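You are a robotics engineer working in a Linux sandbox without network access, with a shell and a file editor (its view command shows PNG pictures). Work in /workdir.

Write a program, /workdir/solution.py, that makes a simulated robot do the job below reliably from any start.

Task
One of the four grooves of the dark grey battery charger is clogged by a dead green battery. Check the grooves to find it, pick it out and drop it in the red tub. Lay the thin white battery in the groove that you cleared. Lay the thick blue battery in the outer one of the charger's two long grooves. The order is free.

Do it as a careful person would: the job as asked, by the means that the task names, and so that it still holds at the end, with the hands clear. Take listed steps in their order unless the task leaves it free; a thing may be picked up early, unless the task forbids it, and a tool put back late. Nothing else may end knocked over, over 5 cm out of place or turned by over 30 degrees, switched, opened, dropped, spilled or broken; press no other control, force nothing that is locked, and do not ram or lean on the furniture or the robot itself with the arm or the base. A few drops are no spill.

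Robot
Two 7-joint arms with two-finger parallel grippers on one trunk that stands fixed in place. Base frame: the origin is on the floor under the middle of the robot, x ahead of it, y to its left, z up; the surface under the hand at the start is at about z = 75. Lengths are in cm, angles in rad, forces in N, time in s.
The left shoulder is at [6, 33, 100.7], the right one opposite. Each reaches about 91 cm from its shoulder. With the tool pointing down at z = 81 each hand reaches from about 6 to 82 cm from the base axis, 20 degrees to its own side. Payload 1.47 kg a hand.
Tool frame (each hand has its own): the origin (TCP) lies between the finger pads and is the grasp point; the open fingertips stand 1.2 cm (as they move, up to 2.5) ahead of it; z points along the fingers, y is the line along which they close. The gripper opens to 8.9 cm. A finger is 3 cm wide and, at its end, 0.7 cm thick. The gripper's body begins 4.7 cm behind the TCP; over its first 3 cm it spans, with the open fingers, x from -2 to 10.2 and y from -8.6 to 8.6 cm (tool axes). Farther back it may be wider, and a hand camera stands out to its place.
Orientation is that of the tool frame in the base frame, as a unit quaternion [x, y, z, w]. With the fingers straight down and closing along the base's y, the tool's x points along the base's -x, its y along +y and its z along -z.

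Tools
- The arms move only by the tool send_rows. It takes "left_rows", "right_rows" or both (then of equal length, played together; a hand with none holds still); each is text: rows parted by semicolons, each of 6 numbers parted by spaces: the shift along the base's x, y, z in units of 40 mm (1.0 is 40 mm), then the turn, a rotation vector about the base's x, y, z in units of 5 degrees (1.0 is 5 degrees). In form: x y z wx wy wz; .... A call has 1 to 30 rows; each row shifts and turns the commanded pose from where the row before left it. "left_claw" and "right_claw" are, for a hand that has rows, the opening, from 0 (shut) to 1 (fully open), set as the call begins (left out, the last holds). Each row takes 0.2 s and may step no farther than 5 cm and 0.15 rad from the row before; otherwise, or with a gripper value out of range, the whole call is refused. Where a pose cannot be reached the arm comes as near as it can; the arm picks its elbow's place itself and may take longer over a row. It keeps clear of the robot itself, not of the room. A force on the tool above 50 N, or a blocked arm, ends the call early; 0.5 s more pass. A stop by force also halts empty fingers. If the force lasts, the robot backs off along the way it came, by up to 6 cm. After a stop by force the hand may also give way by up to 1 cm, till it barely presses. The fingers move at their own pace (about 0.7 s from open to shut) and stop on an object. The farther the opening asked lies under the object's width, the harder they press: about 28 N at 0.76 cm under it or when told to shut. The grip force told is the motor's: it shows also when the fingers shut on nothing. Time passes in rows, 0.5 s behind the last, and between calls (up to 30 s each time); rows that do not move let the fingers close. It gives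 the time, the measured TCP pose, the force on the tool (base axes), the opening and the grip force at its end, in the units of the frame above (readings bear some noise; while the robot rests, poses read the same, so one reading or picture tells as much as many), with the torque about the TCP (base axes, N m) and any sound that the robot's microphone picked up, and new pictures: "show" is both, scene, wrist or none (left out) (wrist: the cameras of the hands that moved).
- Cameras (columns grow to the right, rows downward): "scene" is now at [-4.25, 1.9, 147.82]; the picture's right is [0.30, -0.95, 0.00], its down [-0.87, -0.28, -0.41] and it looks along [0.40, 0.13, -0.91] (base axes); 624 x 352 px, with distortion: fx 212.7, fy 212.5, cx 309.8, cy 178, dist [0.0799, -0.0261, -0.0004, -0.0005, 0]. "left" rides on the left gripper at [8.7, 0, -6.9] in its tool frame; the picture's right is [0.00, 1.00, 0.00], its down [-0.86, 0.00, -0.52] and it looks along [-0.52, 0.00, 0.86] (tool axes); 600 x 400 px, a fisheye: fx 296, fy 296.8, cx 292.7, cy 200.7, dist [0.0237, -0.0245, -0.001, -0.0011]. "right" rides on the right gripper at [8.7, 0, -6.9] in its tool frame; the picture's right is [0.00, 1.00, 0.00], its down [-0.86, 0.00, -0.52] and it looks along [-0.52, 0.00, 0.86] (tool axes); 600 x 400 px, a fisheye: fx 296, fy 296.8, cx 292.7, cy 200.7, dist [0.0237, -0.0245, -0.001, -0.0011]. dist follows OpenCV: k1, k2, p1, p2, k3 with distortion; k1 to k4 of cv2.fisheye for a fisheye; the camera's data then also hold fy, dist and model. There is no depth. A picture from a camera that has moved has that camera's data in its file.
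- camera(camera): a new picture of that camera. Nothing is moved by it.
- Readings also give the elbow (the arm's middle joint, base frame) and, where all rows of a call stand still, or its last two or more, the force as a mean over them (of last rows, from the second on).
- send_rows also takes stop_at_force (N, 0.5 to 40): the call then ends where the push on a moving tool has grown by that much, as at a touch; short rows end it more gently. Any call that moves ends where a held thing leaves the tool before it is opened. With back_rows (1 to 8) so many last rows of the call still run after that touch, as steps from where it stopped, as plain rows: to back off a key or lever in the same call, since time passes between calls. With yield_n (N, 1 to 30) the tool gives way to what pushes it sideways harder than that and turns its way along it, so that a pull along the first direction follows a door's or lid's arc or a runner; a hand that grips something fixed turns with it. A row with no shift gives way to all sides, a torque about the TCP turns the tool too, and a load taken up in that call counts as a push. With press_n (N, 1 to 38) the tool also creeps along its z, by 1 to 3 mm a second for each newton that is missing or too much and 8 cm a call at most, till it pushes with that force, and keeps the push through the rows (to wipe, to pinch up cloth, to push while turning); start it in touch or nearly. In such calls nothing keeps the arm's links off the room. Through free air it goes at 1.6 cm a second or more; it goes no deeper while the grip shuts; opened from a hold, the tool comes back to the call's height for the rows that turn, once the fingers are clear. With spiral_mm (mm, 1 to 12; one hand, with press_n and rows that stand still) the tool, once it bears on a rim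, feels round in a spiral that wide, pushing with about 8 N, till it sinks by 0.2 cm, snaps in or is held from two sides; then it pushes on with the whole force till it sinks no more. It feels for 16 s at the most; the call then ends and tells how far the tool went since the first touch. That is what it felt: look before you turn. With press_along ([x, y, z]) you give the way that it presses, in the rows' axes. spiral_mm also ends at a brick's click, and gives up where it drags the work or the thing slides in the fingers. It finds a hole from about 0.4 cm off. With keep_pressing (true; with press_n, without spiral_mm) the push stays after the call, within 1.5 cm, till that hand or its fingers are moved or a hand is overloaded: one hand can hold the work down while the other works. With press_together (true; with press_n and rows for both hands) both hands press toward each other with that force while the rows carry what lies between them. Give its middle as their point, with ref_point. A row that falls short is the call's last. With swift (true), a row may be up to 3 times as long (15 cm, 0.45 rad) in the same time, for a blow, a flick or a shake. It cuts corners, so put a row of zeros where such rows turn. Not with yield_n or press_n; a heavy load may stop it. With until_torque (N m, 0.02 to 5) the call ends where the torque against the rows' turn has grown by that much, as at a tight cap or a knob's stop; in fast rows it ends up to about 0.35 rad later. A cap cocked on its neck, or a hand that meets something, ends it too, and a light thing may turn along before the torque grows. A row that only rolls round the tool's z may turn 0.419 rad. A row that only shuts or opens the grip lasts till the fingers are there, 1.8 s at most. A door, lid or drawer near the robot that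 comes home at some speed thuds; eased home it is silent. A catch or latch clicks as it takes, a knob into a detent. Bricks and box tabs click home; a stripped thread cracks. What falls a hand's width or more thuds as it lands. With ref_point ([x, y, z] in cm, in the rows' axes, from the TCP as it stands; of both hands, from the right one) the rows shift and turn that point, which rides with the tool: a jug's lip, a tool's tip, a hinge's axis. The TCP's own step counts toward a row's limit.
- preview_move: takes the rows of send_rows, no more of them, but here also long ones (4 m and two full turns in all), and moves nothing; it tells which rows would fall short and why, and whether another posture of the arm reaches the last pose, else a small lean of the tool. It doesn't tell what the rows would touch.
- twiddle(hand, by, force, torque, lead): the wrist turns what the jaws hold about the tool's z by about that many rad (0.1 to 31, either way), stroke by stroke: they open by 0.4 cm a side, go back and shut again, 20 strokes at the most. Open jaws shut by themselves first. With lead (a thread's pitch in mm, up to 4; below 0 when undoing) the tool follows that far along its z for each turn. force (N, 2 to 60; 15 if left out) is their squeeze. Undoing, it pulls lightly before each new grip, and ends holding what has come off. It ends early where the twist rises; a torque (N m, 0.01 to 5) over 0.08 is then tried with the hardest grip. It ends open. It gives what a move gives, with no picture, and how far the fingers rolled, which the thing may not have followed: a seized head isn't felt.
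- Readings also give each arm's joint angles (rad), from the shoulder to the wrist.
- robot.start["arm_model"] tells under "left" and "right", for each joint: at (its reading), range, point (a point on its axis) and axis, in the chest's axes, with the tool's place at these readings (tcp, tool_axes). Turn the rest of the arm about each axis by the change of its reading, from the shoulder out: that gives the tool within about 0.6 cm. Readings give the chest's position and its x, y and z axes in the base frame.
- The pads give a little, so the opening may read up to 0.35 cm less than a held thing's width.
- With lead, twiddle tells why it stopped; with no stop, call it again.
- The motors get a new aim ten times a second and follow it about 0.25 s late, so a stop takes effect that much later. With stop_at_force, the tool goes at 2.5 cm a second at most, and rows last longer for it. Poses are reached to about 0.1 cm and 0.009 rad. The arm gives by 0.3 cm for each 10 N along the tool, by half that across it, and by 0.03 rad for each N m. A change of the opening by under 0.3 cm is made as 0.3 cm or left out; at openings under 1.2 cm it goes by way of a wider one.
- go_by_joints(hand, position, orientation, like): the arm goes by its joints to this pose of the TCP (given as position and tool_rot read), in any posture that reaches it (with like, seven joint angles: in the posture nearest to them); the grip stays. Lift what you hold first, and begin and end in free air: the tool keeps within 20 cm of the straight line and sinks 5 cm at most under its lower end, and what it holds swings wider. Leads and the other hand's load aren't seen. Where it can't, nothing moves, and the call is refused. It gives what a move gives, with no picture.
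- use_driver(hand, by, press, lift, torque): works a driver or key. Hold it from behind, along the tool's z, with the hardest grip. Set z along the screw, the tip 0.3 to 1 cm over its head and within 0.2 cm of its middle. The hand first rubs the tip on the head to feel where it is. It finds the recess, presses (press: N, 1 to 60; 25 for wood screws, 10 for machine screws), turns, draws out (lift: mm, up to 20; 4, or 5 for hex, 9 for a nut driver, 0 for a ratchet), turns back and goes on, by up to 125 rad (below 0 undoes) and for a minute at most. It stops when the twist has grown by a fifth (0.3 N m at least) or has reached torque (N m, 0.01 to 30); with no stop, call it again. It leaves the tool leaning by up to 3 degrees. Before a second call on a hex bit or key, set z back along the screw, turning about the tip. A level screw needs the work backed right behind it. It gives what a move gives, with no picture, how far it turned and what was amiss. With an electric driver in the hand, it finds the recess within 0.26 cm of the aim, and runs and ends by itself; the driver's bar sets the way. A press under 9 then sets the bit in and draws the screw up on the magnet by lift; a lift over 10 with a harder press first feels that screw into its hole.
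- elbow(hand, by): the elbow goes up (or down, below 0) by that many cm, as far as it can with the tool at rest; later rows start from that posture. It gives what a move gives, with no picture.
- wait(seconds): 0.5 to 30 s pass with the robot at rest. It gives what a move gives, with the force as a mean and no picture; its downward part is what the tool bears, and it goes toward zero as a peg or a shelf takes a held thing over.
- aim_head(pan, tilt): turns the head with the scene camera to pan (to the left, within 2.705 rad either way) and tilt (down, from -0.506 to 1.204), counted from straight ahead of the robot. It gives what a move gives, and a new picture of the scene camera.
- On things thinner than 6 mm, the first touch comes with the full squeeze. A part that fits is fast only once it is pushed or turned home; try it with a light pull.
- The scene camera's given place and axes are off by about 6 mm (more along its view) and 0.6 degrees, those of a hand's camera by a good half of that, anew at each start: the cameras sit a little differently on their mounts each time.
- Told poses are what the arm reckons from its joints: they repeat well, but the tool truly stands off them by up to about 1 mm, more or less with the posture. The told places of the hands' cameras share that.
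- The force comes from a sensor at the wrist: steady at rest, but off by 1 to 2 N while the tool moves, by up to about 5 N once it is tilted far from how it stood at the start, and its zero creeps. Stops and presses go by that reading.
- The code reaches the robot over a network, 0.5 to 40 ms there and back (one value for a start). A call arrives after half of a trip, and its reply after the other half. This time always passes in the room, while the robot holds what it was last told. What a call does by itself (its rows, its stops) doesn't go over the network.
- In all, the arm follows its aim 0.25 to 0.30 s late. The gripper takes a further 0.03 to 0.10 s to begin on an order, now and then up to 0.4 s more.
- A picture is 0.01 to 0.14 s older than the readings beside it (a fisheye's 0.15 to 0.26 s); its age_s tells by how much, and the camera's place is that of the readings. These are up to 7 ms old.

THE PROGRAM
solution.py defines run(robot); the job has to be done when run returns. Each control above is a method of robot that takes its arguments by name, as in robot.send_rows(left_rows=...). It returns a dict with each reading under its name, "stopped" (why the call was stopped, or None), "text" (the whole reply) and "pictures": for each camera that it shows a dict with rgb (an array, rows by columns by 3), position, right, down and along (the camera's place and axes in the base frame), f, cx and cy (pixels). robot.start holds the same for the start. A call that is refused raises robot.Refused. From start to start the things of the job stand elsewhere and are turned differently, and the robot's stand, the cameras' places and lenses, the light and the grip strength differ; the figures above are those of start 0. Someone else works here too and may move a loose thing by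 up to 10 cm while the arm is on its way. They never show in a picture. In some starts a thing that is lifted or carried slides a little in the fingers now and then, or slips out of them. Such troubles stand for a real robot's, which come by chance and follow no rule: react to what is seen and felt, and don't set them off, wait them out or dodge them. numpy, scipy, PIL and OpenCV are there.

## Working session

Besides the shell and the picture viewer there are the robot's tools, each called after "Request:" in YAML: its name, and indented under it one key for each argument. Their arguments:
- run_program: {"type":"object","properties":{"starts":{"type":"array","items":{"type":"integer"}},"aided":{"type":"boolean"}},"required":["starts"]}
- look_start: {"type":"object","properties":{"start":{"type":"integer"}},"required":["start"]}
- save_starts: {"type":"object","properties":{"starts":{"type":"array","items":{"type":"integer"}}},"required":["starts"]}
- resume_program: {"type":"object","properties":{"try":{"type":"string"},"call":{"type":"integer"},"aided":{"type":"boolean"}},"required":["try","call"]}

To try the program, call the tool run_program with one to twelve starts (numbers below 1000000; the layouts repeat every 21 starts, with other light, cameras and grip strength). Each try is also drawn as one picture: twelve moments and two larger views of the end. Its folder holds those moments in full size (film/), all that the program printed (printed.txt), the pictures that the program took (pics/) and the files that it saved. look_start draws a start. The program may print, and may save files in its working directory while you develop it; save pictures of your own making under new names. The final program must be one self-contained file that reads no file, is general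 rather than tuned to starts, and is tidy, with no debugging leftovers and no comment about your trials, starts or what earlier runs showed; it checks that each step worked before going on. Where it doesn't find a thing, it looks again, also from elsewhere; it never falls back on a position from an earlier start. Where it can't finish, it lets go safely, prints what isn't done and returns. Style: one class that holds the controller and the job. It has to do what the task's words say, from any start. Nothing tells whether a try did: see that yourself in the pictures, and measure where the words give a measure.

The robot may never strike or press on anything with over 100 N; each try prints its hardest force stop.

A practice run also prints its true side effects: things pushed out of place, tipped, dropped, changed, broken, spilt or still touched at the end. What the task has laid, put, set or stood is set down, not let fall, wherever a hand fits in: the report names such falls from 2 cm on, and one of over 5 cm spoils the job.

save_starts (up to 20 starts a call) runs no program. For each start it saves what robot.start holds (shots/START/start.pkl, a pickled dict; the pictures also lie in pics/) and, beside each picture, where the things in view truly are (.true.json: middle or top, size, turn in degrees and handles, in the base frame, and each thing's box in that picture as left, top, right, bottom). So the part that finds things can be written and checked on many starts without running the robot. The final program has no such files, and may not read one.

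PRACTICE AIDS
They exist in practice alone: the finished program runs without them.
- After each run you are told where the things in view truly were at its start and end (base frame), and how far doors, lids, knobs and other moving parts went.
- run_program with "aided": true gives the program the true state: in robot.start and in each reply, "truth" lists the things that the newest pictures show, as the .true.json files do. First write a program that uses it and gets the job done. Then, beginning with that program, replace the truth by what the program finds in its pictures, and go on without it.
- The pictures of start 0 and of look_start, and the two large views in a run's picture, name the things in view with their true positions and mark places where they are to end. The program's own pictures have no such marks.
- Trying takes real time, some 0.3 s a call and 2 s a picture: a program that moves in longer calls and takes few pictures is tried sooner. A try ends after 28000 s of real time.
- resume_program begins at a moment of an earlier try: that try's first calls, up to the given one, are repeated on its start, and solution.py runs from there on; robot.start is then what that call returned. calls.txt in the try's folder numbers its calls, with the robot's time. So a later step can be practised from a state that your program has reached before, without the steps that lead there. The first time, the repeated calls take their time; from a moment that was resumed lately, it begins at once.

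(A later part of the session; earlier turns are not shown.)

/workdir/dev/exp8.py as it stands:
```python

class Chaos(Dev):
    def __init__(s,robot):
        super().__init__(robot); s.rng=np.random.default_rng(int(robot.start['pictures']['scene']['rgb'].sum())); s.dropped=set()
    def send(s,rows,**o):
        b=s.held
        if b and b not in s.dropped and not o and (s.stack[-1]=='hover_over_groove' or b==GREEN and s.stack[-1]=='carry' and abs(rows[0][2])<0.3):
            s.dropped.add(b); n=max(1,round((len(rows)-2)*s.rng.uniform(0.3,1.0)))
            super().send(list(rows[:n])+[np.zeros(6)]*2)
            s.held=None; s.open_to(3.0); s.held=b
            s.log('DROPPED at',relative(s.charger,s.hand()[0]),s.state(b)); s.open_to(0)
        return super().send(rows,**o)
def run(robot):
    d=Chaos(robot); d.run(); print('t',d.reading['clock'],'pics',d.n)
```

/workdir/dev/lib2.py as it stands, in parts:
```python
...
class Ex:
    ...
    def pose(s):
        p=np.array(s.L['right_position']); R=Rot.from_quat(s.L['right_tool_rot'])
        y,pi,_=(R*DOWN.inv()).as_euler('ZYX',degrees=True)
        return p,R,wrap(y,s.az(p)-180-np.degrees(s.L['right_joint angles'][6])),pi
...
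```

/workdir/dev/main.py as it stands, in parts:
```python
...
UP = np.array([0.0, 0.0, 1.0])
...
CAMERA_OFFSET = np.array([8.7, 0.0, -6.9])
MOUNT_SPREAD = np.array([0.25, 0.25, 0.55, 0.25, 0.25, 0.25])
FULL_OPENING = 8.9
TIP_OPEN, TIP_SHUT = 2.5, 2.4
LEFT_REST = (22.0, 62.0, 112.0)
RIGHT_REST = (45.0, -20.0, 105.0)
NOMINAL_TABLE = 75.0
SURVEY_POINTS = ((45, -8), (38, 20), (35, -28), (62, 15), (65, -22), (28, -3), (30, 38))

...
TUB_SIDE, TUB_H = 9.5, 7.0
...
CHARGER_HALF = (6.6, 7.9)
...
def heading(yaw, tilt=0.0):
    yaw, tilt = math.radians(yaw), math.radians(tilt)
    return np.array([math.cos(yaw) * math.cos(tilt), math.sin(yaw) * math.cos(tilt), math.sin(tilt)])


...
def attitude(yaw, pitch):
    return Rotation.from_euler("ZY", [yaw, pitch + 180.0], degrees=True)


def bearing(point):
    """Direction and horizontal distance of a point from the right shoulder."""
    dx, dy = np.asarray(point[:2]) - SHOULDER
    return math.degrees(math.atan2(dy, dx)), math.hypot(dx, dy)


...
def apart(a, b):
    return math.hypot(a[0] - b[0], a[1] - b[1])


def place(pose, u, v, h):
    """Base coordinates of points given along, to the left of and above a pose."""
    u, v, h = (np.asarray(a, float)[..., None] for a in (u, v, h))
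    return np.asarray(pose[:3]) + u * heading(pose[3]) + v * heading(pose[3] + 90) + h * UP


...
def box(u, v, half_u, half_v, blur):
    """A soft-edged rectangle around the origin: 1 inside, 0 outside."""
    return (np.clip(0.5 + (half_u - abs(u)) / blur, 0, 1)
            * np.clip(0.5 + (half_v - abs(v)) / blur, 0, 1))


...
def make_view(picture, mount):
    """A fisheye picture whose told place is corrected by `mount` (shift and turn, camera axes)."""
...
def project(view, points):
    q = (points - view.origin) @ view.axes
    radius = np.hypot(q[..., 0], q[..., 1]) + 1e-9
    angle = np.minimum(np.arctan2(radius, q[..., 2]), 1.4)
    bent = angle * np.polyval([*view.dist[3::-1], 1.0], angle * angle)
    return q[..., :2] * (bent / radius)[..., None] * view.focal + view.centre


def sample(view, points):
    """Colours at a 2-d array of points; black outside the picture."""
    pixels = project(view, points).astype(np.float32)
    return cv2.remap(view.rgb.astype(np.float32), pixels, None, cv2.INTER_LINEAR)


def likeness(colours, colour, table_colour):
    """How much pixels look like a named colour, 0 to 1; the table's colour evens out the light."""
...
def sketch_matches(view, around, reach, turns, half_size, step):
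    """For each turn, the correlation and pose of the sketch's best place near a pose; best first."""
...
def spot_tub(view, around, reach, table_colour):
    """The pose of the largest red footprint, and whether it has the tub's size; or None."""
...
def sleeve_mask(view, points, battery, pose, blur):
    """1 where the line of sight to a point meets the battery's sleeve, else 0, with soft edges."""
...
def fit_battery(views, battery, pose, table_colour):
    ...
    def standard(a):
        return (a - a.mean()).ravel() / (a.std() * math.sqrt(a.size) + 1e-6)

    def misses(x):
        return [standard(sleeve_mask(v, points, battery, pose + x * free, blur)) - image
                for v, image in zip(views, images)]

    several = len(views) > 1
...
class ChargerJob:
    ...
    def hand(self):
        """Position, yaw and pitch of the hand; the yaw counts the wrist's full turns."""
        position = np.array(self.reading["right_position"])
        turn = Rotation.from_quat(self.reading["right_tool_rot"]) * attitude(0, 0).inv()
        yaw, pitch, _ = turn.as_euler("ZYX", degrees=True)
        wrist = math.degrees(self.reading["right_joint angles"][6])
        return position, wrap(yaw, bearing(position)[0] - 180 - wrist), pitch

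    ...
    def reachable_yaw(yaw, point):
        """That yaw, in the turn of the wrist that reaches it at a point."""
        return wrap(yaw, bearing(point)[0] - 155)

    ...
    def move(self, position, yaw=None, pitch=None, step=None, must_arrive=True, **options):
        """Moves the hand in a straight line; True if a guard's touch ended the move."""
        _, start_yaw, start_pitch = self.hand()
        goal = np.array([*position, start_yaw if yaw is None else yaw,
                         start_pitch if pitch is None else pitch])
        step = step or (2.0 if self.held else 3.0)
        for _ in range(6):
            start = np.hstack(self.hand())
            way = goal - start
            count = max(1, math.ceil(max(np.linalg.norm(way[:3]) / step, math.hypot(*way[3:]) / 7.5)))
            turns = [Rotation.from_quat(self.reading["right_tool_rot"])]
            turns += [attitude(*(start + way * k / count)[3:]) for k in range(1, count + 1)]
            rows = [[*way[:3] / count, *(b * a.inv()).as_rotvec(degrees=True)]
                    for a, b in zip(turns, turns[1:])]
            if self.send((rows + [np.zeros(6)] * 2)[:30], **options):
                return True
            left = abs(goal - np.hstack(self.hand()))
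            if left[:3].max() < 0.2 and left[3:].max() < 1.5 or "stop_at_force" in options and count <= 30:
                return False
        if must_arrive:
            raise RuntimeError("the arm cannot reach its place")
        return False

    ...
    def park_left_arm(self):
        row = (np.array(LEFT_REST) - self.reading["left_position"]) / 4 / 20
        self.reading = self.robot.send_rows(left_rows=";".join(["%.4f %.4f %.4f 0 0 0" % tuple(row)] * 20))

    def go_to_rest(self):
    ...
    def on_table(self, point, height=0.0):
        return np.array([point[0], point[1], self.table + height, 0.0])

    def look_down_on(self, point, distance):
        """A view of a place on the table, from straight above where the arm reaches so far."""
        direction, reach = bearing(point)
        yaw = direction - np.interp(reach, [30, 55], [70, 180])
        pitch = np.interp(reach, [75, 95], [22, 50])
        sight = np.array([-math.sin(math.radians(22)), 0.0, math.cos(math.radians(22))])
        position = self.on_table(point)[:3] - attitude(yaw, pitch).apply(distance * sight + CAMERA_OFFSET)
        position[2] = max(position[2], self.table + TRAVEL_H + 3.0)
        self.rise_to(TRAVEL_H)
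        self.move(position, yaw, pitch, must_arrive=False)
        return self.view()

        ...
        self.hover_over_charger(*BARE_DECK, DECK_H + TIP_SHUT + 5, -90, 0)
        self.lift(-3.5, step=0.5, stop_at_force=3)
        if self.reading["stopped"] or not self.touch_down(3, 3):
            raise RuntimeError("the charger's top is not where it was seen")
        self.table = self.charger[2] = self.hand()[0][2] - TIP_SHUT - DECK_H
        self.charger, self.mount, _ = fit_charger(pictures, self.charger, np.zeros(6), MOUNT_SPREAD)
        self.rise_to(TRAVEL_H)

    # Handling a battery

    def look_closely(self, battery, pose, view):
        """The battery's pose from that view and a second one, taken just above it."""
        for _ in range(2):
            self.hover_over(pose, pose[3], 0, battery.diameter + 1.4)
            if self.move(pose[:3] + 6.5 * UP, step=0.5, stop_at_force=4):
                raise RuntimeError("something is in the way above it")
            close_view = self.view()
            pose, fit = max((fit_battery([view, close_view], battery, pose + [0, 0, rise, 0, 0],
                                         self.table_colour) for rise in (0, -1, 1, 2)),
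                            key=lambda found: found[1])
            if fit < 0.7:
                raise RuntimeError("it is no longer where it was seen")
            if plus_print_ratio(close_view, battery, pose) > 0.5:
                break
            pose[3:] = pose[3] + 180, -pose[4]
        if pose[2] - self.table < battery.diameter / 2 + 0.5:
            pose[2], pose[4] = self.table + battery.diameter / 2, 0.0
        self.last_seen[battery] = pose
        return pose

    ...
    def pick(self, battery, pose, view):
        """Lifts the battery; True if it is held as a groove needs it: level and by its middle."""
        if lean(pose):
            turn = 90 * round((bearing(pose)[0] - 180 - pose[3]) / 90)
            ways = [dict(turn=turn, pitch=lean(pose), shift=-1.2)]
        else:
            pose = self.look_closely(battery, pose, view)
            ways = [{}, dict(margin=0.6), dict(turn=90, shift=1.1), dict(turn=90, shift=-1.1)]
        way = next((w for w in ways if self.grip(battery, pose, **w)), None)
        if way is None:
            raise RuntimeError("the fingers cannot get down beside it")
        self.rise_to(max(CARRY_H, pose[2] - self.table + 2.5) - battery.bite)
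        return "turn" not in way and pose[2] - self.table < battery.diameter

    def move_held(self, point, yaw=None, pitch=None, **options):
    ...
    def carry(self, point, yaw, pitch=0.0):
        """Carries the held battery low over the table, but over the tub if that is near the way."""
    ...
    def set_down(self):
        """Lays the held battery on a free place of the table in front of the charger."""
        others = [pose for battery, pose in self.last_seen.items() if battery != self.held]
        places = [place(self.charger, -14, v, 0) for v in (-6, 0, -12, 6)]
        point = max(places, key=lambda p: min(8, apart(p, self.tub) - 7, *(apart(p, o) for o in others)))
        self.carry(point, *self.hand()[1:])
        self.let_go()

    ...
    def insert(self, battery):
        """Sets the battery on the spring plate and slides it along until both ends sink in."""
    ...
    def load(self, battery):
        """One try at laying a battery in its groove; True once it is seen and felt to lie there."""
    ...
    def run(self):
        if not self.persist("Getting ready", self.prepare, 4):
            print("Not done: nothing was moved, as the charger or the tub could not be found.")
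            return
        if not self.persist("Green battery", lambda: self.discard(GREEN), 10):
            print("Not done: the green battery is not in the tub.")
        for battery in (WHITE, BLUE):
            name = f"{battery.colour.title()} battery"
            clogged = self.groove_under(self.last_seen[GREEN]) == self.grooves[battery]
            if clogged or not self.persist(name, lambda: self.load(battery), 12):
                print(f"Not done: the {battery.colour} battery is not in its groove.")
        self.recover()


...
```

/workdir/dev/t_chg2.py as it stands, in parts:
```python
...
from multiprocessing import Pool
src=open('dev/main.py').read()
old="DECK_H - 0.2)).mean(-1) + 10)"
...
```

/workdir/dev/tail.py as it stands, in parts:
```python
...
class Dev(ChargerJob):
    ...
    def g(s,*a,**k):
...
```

```bash
cd /workdir && for s in 0 5 6; do echo == $s; grep -E 'DROPPED|EXC|/grip|load/pick' runs/025_start$s/log.txt | cut -c1-150 | grep -v 'slipped' | grep -E 'DROP|EXC|False'; done; echo == 3; grep -vE 'slide|carry|go_to_rest|inspect|sight_ch|touch_down' runs/025_start3/log.txt | cut -c1-190 | sed -n 14,60p; ls runs/025_start3 | tr '\n' ' '
```

```text
== 0
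  73.8 drop_in_tub/carry DROPPED at [-6.24 -6.05  7.82] true uvh [-6.7  -5.86  2.3 ] yaw 3 tilt 5.0 spr [] chg [57.  -5.8 75.  -3. ]
 166.6 insert/hover_over_groove DROPPED at [ 3.25 -5.7   8.55] true uvh [ 3.19 -5.44  3.2 ] yaw 13 tilt 72.0 spr [] chg [57.  -5.8 75.  -3. ]
 216.3 load/pick False [ 60.07 -11.4   78.03 192.31   1.49] hold [0.03 0.   2.34] 1.04 [ -0.03   0.1    0.03 180.31 -74.51]
 369.4 insert/hover_over_groove DROPPED at [-1.29  5.71  7.86] true uvh [-1.51  5.93  4.2 ] yaw 1 tilt 19.0 spr [0.19] chg [57.  -5.8 75.  -3. ]
 400.5 load/pick False [55.71  0.35 79.16 -2.48  3.57] hold [-0.02  0.    2.05] 1.6 [ -0.09   0.15  -0.04  -0.48 -15.43]
== 5
  73.9 drop_in_tub/carry DROPPED at [-6.28 -6.06  7.99] true uvh [-14.1   -6.05   0.5 ] yaw -174 tilt 83.0 spr [] chg [ 62.  -15.8  75.   -3. ]
 180.2 insert/hover_over_groove DROPPED at [-0.51 -5.7   8.04] true uvh [-2.92 -5.46  2.8 ] yaw -2 tilt 23.0 spr [] chg [ 62.  -15.8  75.   -3. ]
 213.4 load/pick False [ 58.66 -21.05  77.73  -4.98  12.14] hold [ 0.04 -0.    2.26] 1.03 [ -0.14   0.05  -0.07   0.02 -10.86]
 353.1 insert/hover_over_groove DROPPED at [-4.74  5.74  7.34] true uvh [-8.71  5.75  1.9 ] yaw 0 tilt 21.0 spr [0.19] chg [ 62.  -15.8  75.   -3. ]
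 388.0 load/pick False [53.48 -9.51 76.72 -3.12 25.09] hold [ 0.03 -0.    1.98] 1.6 [-0.12  0.09 -0.18 -0.12  4.09]
== 6
  74.1 drop_in_tub/carry DROPPED at [-4.36 -6.05  7.91] true uvh [-4.57 -6.35  2.4 ] yaw 8 tilt 0.0 spr [] chg [57.  -5.8 75.  -3. ]
 166.8 insert/hover_over_groove DROPPED at [ 1.36 -5.67  8.44] true uvh [ 2.16 -4.99  3.8 ] yaw -50 tilt 66.0 spr [] chg [57.  -5.8 75.  -3. ]
 196.8 load/pick False [ 58.72 -10.59  78.7  125.81  43.77] hold [0.   0.   2.17] 1.04 [ -0.18   0.31  -0.1  178.81 -22.23]
 334.2 insert/hover_over_groove DROPPED at [0.48 5.67 8.08] true uvh [2.2  5.72 3.4 ] yaw 1 tilt 15.0 spr [0.19] chg [57.  -5.8 75.  -3. ]
 387.8 load/pick False [ 59.46  -0.23  78.58  -3.03 -17.49] hold [0.04 0.   2.11] 1.6 [ -0.04  -0.03   0.18  -0.03 -32.49]
== 3
 139.4 discard/find_tub [ 35.82  27.56  75.04 -18.43]
 139.4 discard True
 149.9 load/find white [ 33.46 -15.74  75.56  57.84   0.  ] [ 0.06 -0.14  0.06 -0.16  0.  ]
 149.9 load/is_in_groove False
 169.7 pick/grip True {} tips 0.32
 171.7 load/pick True [ 33.46 -15.72  75.56  57.83   0.  ] hold [ 0.13 -0.    2.3 ] 1.04 [ 0.06 -0.12  0.06 -0.17  0.  ]
 184.2 insert/hover_over_groove DROPPED at [-6.   -5.72  7.6 ] true uvh [-12.71  -5.87   0.5 ] yaw -175 tilt 147.0 spr [] chg [57.  -5.8 75.  -3. ]
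 186.1 insert/hover_over_groove EXC RuntimeError('it slipped out of the fingers') [ 50.81 -11.3   82.64  -3.32   0.12] [-0.53  0.54  1.05  2.08 -0.62  0.87 -2.2 ]
 192.5 recover None
 201.1 load/find white [ 44.19 -11.06  75.56   1.64   0.  ] [   0.19   -0.06    0.06  179.64 -147.  ]
 201.1 load/is_in_groove False
 216.8 pick/grip True {} tips 0.34
 218.7 load/pick True [ 44.2  -11.07  75.56   1.58   0.  ] hold [ 0.02 -0.    2.32] 1.0 [   0.2    -0.07    0.06  179.58 -147.  ]
 222.5 insert/hover_over_groove hold err [0.2  0.08 0.08] yaw 179.7503421846434 tilt 146.0 [ 0.17  0.53  0.24  1.73 -0.16  0.91 -2.62]
 241.0 insert/release before release [0.3, -0.8, 10.1] true uvh [ 3.3  -5.73  2.7 ] yaw -180 tilt 146.0 spr [0.17] chg [57.  -5.8 75.  -3. ]
 246.3 load/insert None true uvh [ 3.3  -5.73  2.7 ] yaw -180 tilt 147.0 spr [0.12] chg [57.  -5.8 75.  -3. ]
 246.3 load False
 255.7 load/find white [ 60.16 -11.76  77.76  -3.18   0.  ] [   0.16   -0.06    0.06 -180.18 -147.  ]
 255.7 load/is_in_groove True
 272.6 load/press_home True true uvh [ 3.3  -5.64  2.3 ] yaw -180 tilt 139.0 spr [0.19] chg [57.  -5.8 75.  -3. ]
 272.6 load True
 287.0 load/find blue [ 37.8    3.83  75.86 273.01   0.  ] [  0.1    0.03   0.06 360.01   0.  ]
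 287.0 load/is_in_groove False
 300.5 pick/grip True {} tips 0.33
 302.4 load/pick True [ 37.82   3.75  75.86 273.11   0.  ] hold [-0.05 -0.    2.01] 1.6 [  0.12  -0.05   0.06 360.11   0.  ]
 309.0 insert/hover_over_groove DROPPED at [-4.83  5.73  7.42] true uvh [-9.41  5.72  1.8 ] yaw 1 tilt 18.0 spr [0.19] chg [57.  -5.8 75.  -3. ]
 311.0 insert/hover_over_groove EXC RuntimeError('it slipped out of the fingers') [52.59  0.09 82.46 -2.86  0.12] [ 0.64  0.5  -0.03  1.79  0.02  0.85 -2.49]
 317.6 recover None
 325.0 load/find blue [47.91  0.37 75.86 -2.49  0.  ] [  0.01  -0.03  -0.94  -0.49 -18.  ]
 325.0 load/is_in_groove False
 341.3 pick/grip True {} tips 1.08
 343.1 load/pick True [48.01  0.33 76.56 -2.5  21.56] hold [ 0.02 -0.    2.06] 1.6 [ 0.11 -0.07 -0.24 -0.5   3.56]
 346.5 insert/hover_over_groove hold err [ 0.08  0.04 -0.15] yaw 0.09300117236023198 tilt 18.0 [ 0.15  0.74  0.54  1.47 -0.42  1.04 -2.3 ]
 357.3 insert/release before release [1.5, -0.5, 7.8] true uvh [2.3  5.68 3.6 ] yaw -1 tilt 19.0 spr [0.02, 0.19] chg [56.8 -5.8 75.  -2. ]
 362.7 load/insert None true uvh [2.4  5.79 3.4 ] yaw 0 tilt 15.0 spr [0.19] chg [56.7 -5.8 75.  -2. ]
 362.7 load False
 372.4 load/find blue [59.33 -0.19 78.06 -1.62  0.  ] [  0.03  -0.09  -0.34   0.38 -15.  ]
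 372.4 load/is_in_groove True
 386.6 load/press_home False true uvh [2.5  5.69 3.4 ] yaw 1 tilt 15.0 spr [0.19] chg [56.7 -5.8 75.  -2. ]
 393.1 load/find blue [59.36 -0.23 78.06 -0.92  0.  ] [ -0.04  -0.03  -0.34   0.08 -15.  ]
 408.9 pick/grip True {} tips 3.09
 410.4 load/pick False [59.37 -0.25 78.39 -0.58 11.13] hold [-0.06  0.    2.23] 1.6 [-0.03 -0.05 -0.01  0.42 -3.87]
 420.5 recover/set_down None
 428.0 load/recover None
 428.0 load False
 435.0 load/find blue [ 42.59 -11.51  75.86  -0.55   0.  ] [-0.01 -0.11  0.06 -0.55  0.  ]
 435.0 load/is_in_groove False
01_find_charger.pkl 02_calibrate.pkl 03_calibrate.pkl 04_calibrate.pkl 05_calibrate.pkl 06_calibrate.pkl 07_find_tub.pkl 08_find_tub.pkl 09_find_tub.pkl 10_inspect.pkl 11_pick.pkl 12_carry.pkl 13_inspect.pkl 14_pick.pkl 15_pick.pkl 16_find_tub.pkl 17_inspect.pkl 18_find_tub.pkl 19_sight_charger.pkl 20_find.pkl 21_inspect.pkl 22_pick.pkl 23_hover_over_groove.pkl 24_sight_charger.pkl 25_inspect.pkl 26_inspect.pkl 27_pick.pkl 28_sight_charger.pkl 29_release.pkl 30_insert.pkl 31_sight_charger.pkl 32_inspect.pkl 33_press_home.pkl 34_sight_charger.pkl 35_find.pkl 36_inspect.pkl 37_pick.pkl 38_hover_over_groove.pkl 39_sight_charger.pkl 40_inspect.pkl 41_inspect.pkl 42_pick.pkl 43_sight_charger.pkl 44_release.pkl 45_insert.pkl 46_sight_charger.pkl 47_inspect.pkl 48_press_home.pkl 49_inspect.pkl 50_pick.pkl 51_sight_charger.pkl 52_inspect.pkl 53_pick.pkl 54_sight_charger.pkl 55_release.pkl 56_insert.pkl 57_sight_charger.pkl 58_inspect.pkl 59_press_home.pkl calls.txt film film.png log.txt pics printed.txt solution.py 
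```

```bash
cd /workdir && cat > dev/t_pol.py <<'EOF'
import sys,pickle,glob,numpy as np,cv2,re
sys.path.insert(0,'dev'); import main as M
N={'white':'rechargeable AAA battery','blue':'lithium battery'}
tiles=[]
for f,c in [('runs/025_start3/27_pick.pkl','white'),('runs/025_start3/22_pick.pkl','white'),('runs/025_start3/26_inspect.pkl','white'),('runs/025_start3/21_inspect.pkl','white'),('runs/025_start3/37_pick.pkl','blue'),('runs/025_start3/36_inspect.pkl','blue')]:
    d=pickle.load(open(f,'rb')); t=[t for t in d['truth'] if t['name']==N[c]][0]; v=M.make_view(d['pic'],d['mount'])
    px=M.project(v,np.array(t['centre'])).astype(int); r=60
    im=cv2.copyMakeBorder(v.rgb,r,r,r,r,0)[px[1]:px[1]+2*r,px[0]:px[0]+2*r]
    tiles.append(cv2.resize(im,None,fx=3.3,fy=3.3,interpolation=cv2.INTER_CUBIC))
cv2.imwrite('dev/o.png',np.vstack([np.hstack(tiles[:3]),np.hstack(tiles[3:])])[...,::-1])
EOF
python3 dev/t_pol.py
```

```text
(no output)
```

View /workdir/dev/o.png

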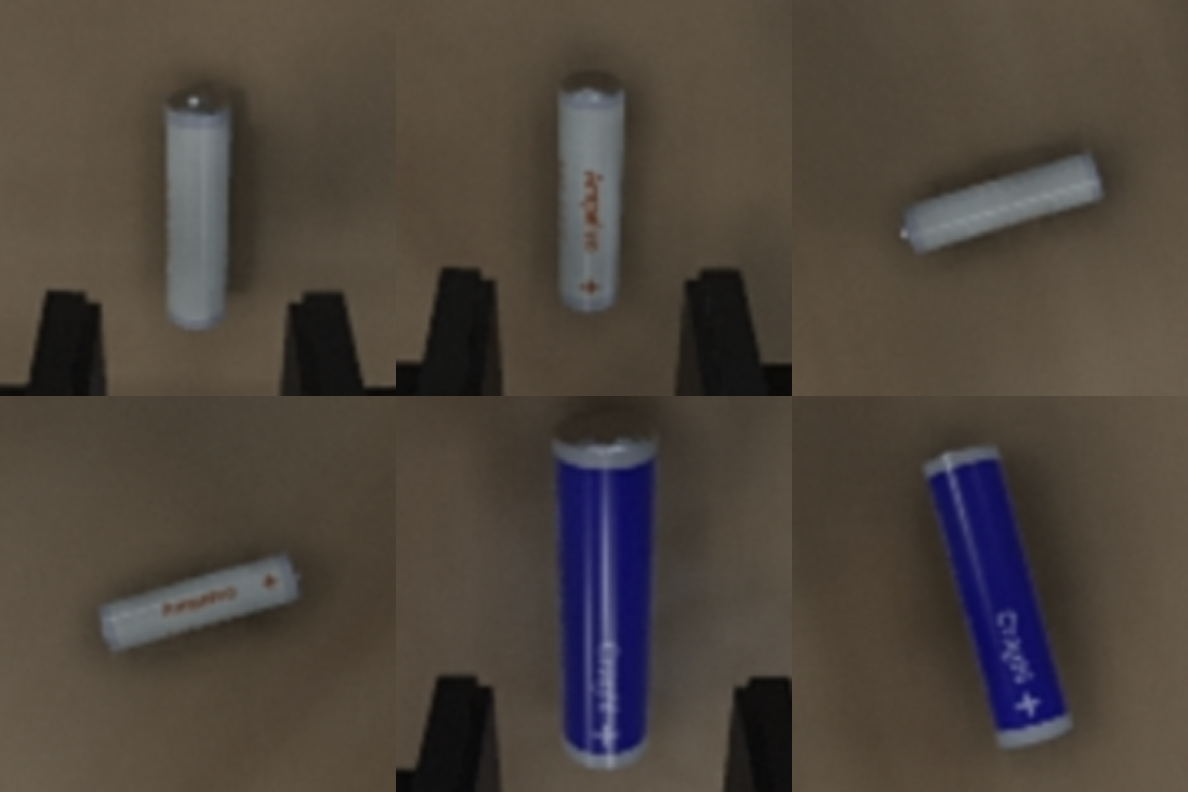

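```bash
cd /workdir && python3 - <<'EOF'
s=open('dev/main.py').read()
def rep(a,b):
    global s
    assert s.count(a)==1,a
    s=s.replace(a,b)
rep('''        return "turn" not in way and pose[2] - self.table < battery.diameter
''','''        return "turn" not in way and self.lies_flat(battery, pose)
''')
rep('''        if pose[2] - self.table < battery.diameter / 2 + 0.5:
            pose[2], pose[4]''','''        if self.lies_flat(battery, pose):
            pose[2], pose[4]''')
rep('''    # Handling a battery

''','''    # Handling a battery

    def lies_flat(self, battery, pose):
        return pose[2] - self.table < battery.diameter / 2 + 0.5

''')
rep('''print("Not done: nothing was moved, as the charger or the tub could not be found.")''',
    '''print("Not done: all three steps. The charger, its dead battery or the tub was not found.")''')
open('dev/main.py','w').write(s)
EOF
awk 'length>100 {print FILENAME": "FNR": "length}' dev/main.py | wc -l; awk 'length>105 {print FNR": "$0}' dev/main.py; python3 -m pyflakes dev/main.py 2>&1 | head -3; python3 - <<'EOF'
import ast,re,collections
s=open('/workdir/dev/main.py').read(); t=ast.parse(s)
names=[n.name for n in ast.walk(t) if isinstance(n,ast.FunctionDef)]+[x.id for n in t.body if isinstance(n,ast.Assign) for g in n.targets for x in ast.walk(g) if isinstance(x,ast.Name)]
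print([n for n in names if len(re.findall(r'\b'+n+r'\b',s))<2])
EOF
```

```text
21
421:             if left[:3].max() < 0.2 and left[3:].max() < 1.5 or "stop_at_force" in options and count <= 30:
445:         self.reading = self.robot.send_rows(left_rows=";".join(["%.4f %.4f %.4f 0 0 0" % tuple(row)] * 20))
471:         position = self.on_table(point)[:3] - attitude(yaw, pitch).apply(distance * sight + CAMERA_OFFSET)
531:                 found = spot_tub(self.look_down_on(point, 23), self.on_table(point), 20, self.table_colour)
656:         self.move(tips - attitude(yaw, pitch).apply([0, 0, TIP_OPEN]), self.reachable_yaw(yaw, point), pitch,
743:         for step, needs_battery in ((self.set_down, True), (self.let_go, True), (self.go_to_rest, False)):
python3.13: No module named pyflakes
['__init__']
```

```bash
cd /workdir && awk 'length>100 {print FNR": "$0}' dev/main.py
```

```text
59:     return np.array([math.cos(yaw) * math.cos(tilt), math.sin(yaw) * math.cos(tilt), math.sin(tilt)])
161:         hollow, print_on_floor = (start, 6.3, g.v, g.width / 2 + 0.15), (start + 0.8, 4.8, g.v, 0.35)
168:     """For each turn, the correlation and pose of the sketch's best place near a pose; best first."""
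182:     return sketch_matches(view, pose, 2.0, np.arange(-6, 7, 1.5), np.subtract(CHARGER_HALF, 0.4), 0.1)[0]
186:     """Like `match_charger`, but for a charger that stands anywhere in a wide area, turned any way."""
195:         plus = np.maximum(box(u, v, g.mark, 0.22 * g.mark, 0.1), box(u, v, 0.22 * g.mark, g.mark, 0.1))
269:     return np.array([*middle, around[3] - angle]), abs(np.multiply(sides, step) - TUB_SIDE).max() < 1.3
327:         images = [standard(likeness(sample(w, points), battery.colour, table_colour)) for w in views]
394:         text = ";".join(" ".join(f"{x:.5f}" for x in np.divide(row, [4, 4, 4, 5, 5, 5])) for row in rows)
413:             count = max(1, math.ceil(max(np.linalg.norm(way[:3]) / step, math.hypot(*way[3:]) / 7.5)))
421:             if left[:3].max() < 0.2 and left[3:].max() < 1.5 or "stop_at_force" in options and count <= 30:
445:         self.reading = self.robot.send_rows(left_rows=";".join(["%.4f %.4f %.4f 0 0 0" % tuple(row)] * 20))
451:             hand="right", position=list(RIGHT_REST), orientation=attitude(-90, 0).as_quat().tolist(),
471:         position = self.on_table(point)[:3] - attitude(yaw, pitch).apply(distance * sight + CAMERA_OFFSET)
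531:                 found = spot_tub(self.look_down_on(point, 23), self.on_table(point), 20, self.table_colour)
656:         self.move(tips - attitude(yaw, pitch).apply([0, 0, TIP_OPEN]), self.reachable_yaw(yaw, point), pitch,
724:         self.last_seen[battery] = np.array([*position + attitude(yaw, pitch).apply(self.hold), yaw, 0.0])
731:         point = max(places, key=lambda p: min(8, apart(p, self.tub) - 7, *(apart(p, o) for o in others)))
743:         for step, needs_battery in ((self.set_down, True), (self.let_go, True), (self.go_to_rest, False)):
802:         """Slides along the grooves and pitches while pressing down; returns the fingertips' height."""
869:             print("Not done: all three steps. The charger, its dead battery or the tub was not found.")
```

```bash
cd /workdir && cp dev/main.py dev/main_v2.py && python3 - <<'EOF'
s=open('dev/main.py').read()
def rep(a,b):
    global s
    assert s.count(a)==1,a
    s=s.replace(a,b)
rep('''    return np.array([math.cos(yaw) * math.cos(tilt), math.sin(yaw) * math.cos(tilt), math.sin(tilt)])
''','''    return np.array([math.cos(yaw), math.sin(yaw), 0.0]) * math.cos(tilt) + UP * math.sin(tilt)
''')
rep('''        hollow, print_on_floor = (start, 6.3, g.v, g.width / 2 + 0.15), (start + 0.8, 4.8, g.v, 0.35)
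        word = (-4.6, -4.0, g.v, 1.3)
''','''        hollow = (start, 6.3, g.v, g.width / 2 + 0.15)
        print_on_floor = (start + 0.8, 4.8, g.v, 0.35)
        word = (-4.6, -4.0, g.v, 1.3)
''')
rep('''"""For each turn, the correlation and pose of the sketch's best place near a pose; best first."""''',
    '''"""For each turn, correlation and pose of the sketch's best place near a pose; best first."""''')
rep('''    return sketch_matches(view, pose, 2.0, np.arange(-6, 7, 1.5), np.subtract(CHARGER_HALF, 0.4), 0.1)[0]
''','''    inside = np.subtract(CHARGER_HALF, 0.4)
    return sketch_matches(view, pose, 2.0, np.arange(-6, 7, 1.5), inside, 0.1)[0]
''')
rep('''"""Like `match_charger`, but for a charger that stands anywhere in a wide area, turned any way."""''',
    '''"""Like `match_charger`, but for a charger anywhere in a wide area, turned any way."""''')
rep('''        plus = np.maximum(box(u, v, g.mark, 0.22 * g.mark, 0.1), box(u, v, 0.22 * g.mark, g.mark, 0.1))
''','''        stroke = 0.22 * g.mark
        plus = np.maximum(box(u, v, g.mark, stroke, 0.1), box(u, v, stroke, g.mark, 0.1))
''')
rep('''    return np.array([*middle, around[3] - angle]), abs(np.multiply(sides, step) - TUB_SIDE).max() < 1.3
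''','''    whole = abs(np.multiply(sides, step) - TUB_SIDE).max() < 1.3
    return np.array([*middle, around[3] - angle]), whole
''')
rep('''        images = [standard(likeness(sample(w, points), battery.colour, table_colour)) for w in views]
''','''        images = [standard(likeness(sample(view, points), battery.colour, table_colour))
                  for view in views]
''')
rep('''        return [standard(sleeve_mask(v, points, battery, pose + x * free, blur)) - image
                for v, image in zip(views, images)]
''','''        return [standard(sleeve_mask(view, points, battery, pose + x * free, blur)) - image
                for view, image in zip(views, images)]
''')
rep('''        text = ";".join(" ".join(f"{x:.5f}" for x in np.divide(row, [4, 4, 4, 5, 5, 5])) for row in rows)
        self.reading = self.robot.send_rows(right_rows=text, **options)
''','''        self.reading = self.robot.send_rows(right_rows=rows_text(rows), **options)
''')
rep('''        row = (np.array(LEFT_REST) - self.reading["left_position"]) / 4 / 20
        self.reading = self.robot.send_rows(left_rows=";".join(["%.4f %.4f %.4f 0 0 0" % tuple(row)] * 20))
''','''        way = np.subtract(LEFT_REST, self.reading["left_position"])
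        self.reading = self.robot.send_rows(left_rows=rows_text([[*way / 20, 0, 0, 0]] * 20))
''')
rep('''def bearing(point):''','''def rows_text(rows):
    """Rows of shift (cm) and turn (degrees) as the robot takes them."""
    return ";".join(" ".join(f"{x:.5f}" for x in row) for row in np.divide(rows, ROW_UNITS))


def bearing(point):''')
rep('''FULL_OPENING = 8.9
''','''ROW_UNITS = (4.0, 4.0, 4.0, 5.0, 5.0, 5.0)
MAX_ROWS = 30
FULL_OPENING = 8.9
''')
rep('''            count = max(1, math.ceil(max(np.linalg.norm(way[:3]) / step, math.hypot(*way[3:]) / 7.5)))
''','''            count = math.ceil(max(1, np.linalg.norm(way[:3]) / step, math.hypot(*way[3:]) / 7.5))
''')
rep('''(rows + [np.zeros(6)] * 2)[:30]''','''(rows + [np.zeros(6)] * 2)[:MAX_ROWS]''')
rep('''            if left[:3].max() < 0.2 and left[3:].max() < 1.5 or "stop_at_force" in options and count <= 30:
                return False
''','''            arrived = left[:3].max() < 0.2 and left[3:].max() < 1.5
            if arrived or ("stop_at_force" in options and count <= MAX_ROWS):
                return False
''')
rep('''            hand="right", position=list(RIGHT_REST), orientation=attitude(-90, 0).as_quat().tolist(),
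            like=[-0.3, 0.4, 0.8, 1.8, -0.3, 1.2, -1.0])
''','''            hand="right", position=list(RIGHT_REST), like=list(REST_POSTURE),
            orientation=attitude(-90, 0).as_quat().tolist())
''')
rep('''RIGHT_REST = (45.0, -20.0, 105.0)
''','''RIGHT_REST = (45.0, -20.0, 105.0)
REST_POSTURE = (-0.3, 0.4, 0.8, 1.8, -0.3, 1.2, -1.0)
''')
rep('''        sight = np.array([-math.sin(math.radians(22)), 0.0, math.cos(math.radians(22))])
        position = self.on_table(point)[:3] - attitude(yaw, pitch).apply(distance * sight + CAMERA_OFFSET)
''','''        target = CAMERA_OFFSET + distance * heading(180, 90 - 22)
        position = self.on_table(point)[:3] - attitude(yaw, pitch).apply(target)
''')
rep('''                found = spot_tub(self.look_down_on(point, 23), self.on_table(point), 20, self.table_colour)
''','''                view = self.look_down_on(point, 23)
                found = spot_tub(view, self.on_table(point), 20, self.table_colour)
''')
rep('''        self.move(tips - attitude(yaw, pitch).apply([0, 0, TIP_OPEN]), self.reachable_yaw(yaw, point), pitch,
                  right_claw=opening / FULL_OPENING)
''','''        self.move(tips - attitude(yaw, pitch).apply([0, 0, TIP_OPEN]),
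                  self.reachable_yaw(yaw, point), pitch, right_claw=opening / FULL_OPENING)
''')
rep('''        self.last_seen[battery] = np.array([*position + attitude(yaw, pitch).apply(self.hold), yaw, 0.0])
''','''        middle = position + attitude(yaw, pitch).apply(self.hold)
        self.last_seen[battery] = np.array([*middle, yaw, 0.0])
''')
rep('''        others = [pose for battery, pose in self.last_seen.items() if battery != self.held]
        places = [place(self.charger, -14, v, 0) for v in (-6, 0, -12, 6)]
        point = max(places, key=lambda p: min(8, apart(p, self.tub) - 7, *(apart(p, o) for o in others)))
        self.carry(point, *self.hand()[1:])
''','''        def room(point):
            others = [apart(point, pose) for b, pose in self.last_seen.items() if b != self.held]
            return min(8, apart(point, self.tub) - 7, *others)

        places = [place(self.charger, -14, v, 0) for v in (-6, 0, -12, 6)]
        self.carry(max(places, key=room), *self.hand()[1:])
''')
rep('''        for step, needs_battery in ((self.set_down, True), (self.let_go, True), (self.go_to_rest, False)):
            try:
                if bool(self.held) == needs_battery:
''','''        for step, holding in ((self.set_down, True), (self.let_go, True), (self.go_to_rest, False)):
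            try:
                if bool(self.held) == holding:
''')
rep('''"""Slides along the grooves and pitches while pressing down; returns the fingertips' height."""''',
    '''"""Slides along the grooves and pitches, pressing down; returns the fingertips' height."""''')
rep('''print("Not done: all three steps. The charger, its dead battery or the tub was not found.")''',
    '''print("Nothing is done: the charger, its dead battery or the tub was not found.")''')
open('dev/main.py','w').write(s)
EOF
awk 'length>100 {print FNR": "$0}' dev/main.py; python3 - <<'EOF'
import sys; sys.path.insert(0,'/workdir/dev'); import main as A, main_v2 as B, numpy as np, math
print(abs(A.heading(33,12)-B.heading(33,12)).max(), A.heading(180,68), [-math.sin(math.radians(22)),0,math.cos(math.radians(22))])
print(A.rows_text([[1,2,3,4,5,6],np.zeros(6)]))
EOF
sed -i 's/robot.start\[.pictures.\]\[.scene.\]\[.rgb.\].sum())/&+1/' dev/exp8.py; grep -n rng= dev/exp8.py; cat dev/main.py dev/tail.py dev/exp8.py > solution.py
```

```text
0.0 [-3.74606593e-01  4.58760766e-17  9.27183855e-01] [-0.374606593415912, 0, 0.9271838545667874]
0.25000 0.50000 0.75000 0.80000 1.00000 1.20000;0.00000 0.00000 0.00000 0.00000 0.00000 0.00000
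4:        super().__init__(robot); s.rng=np.random.default_rng(int(robot.start['pictures']['scene']['rgb'].sum())+1); s.dropped=set()
```

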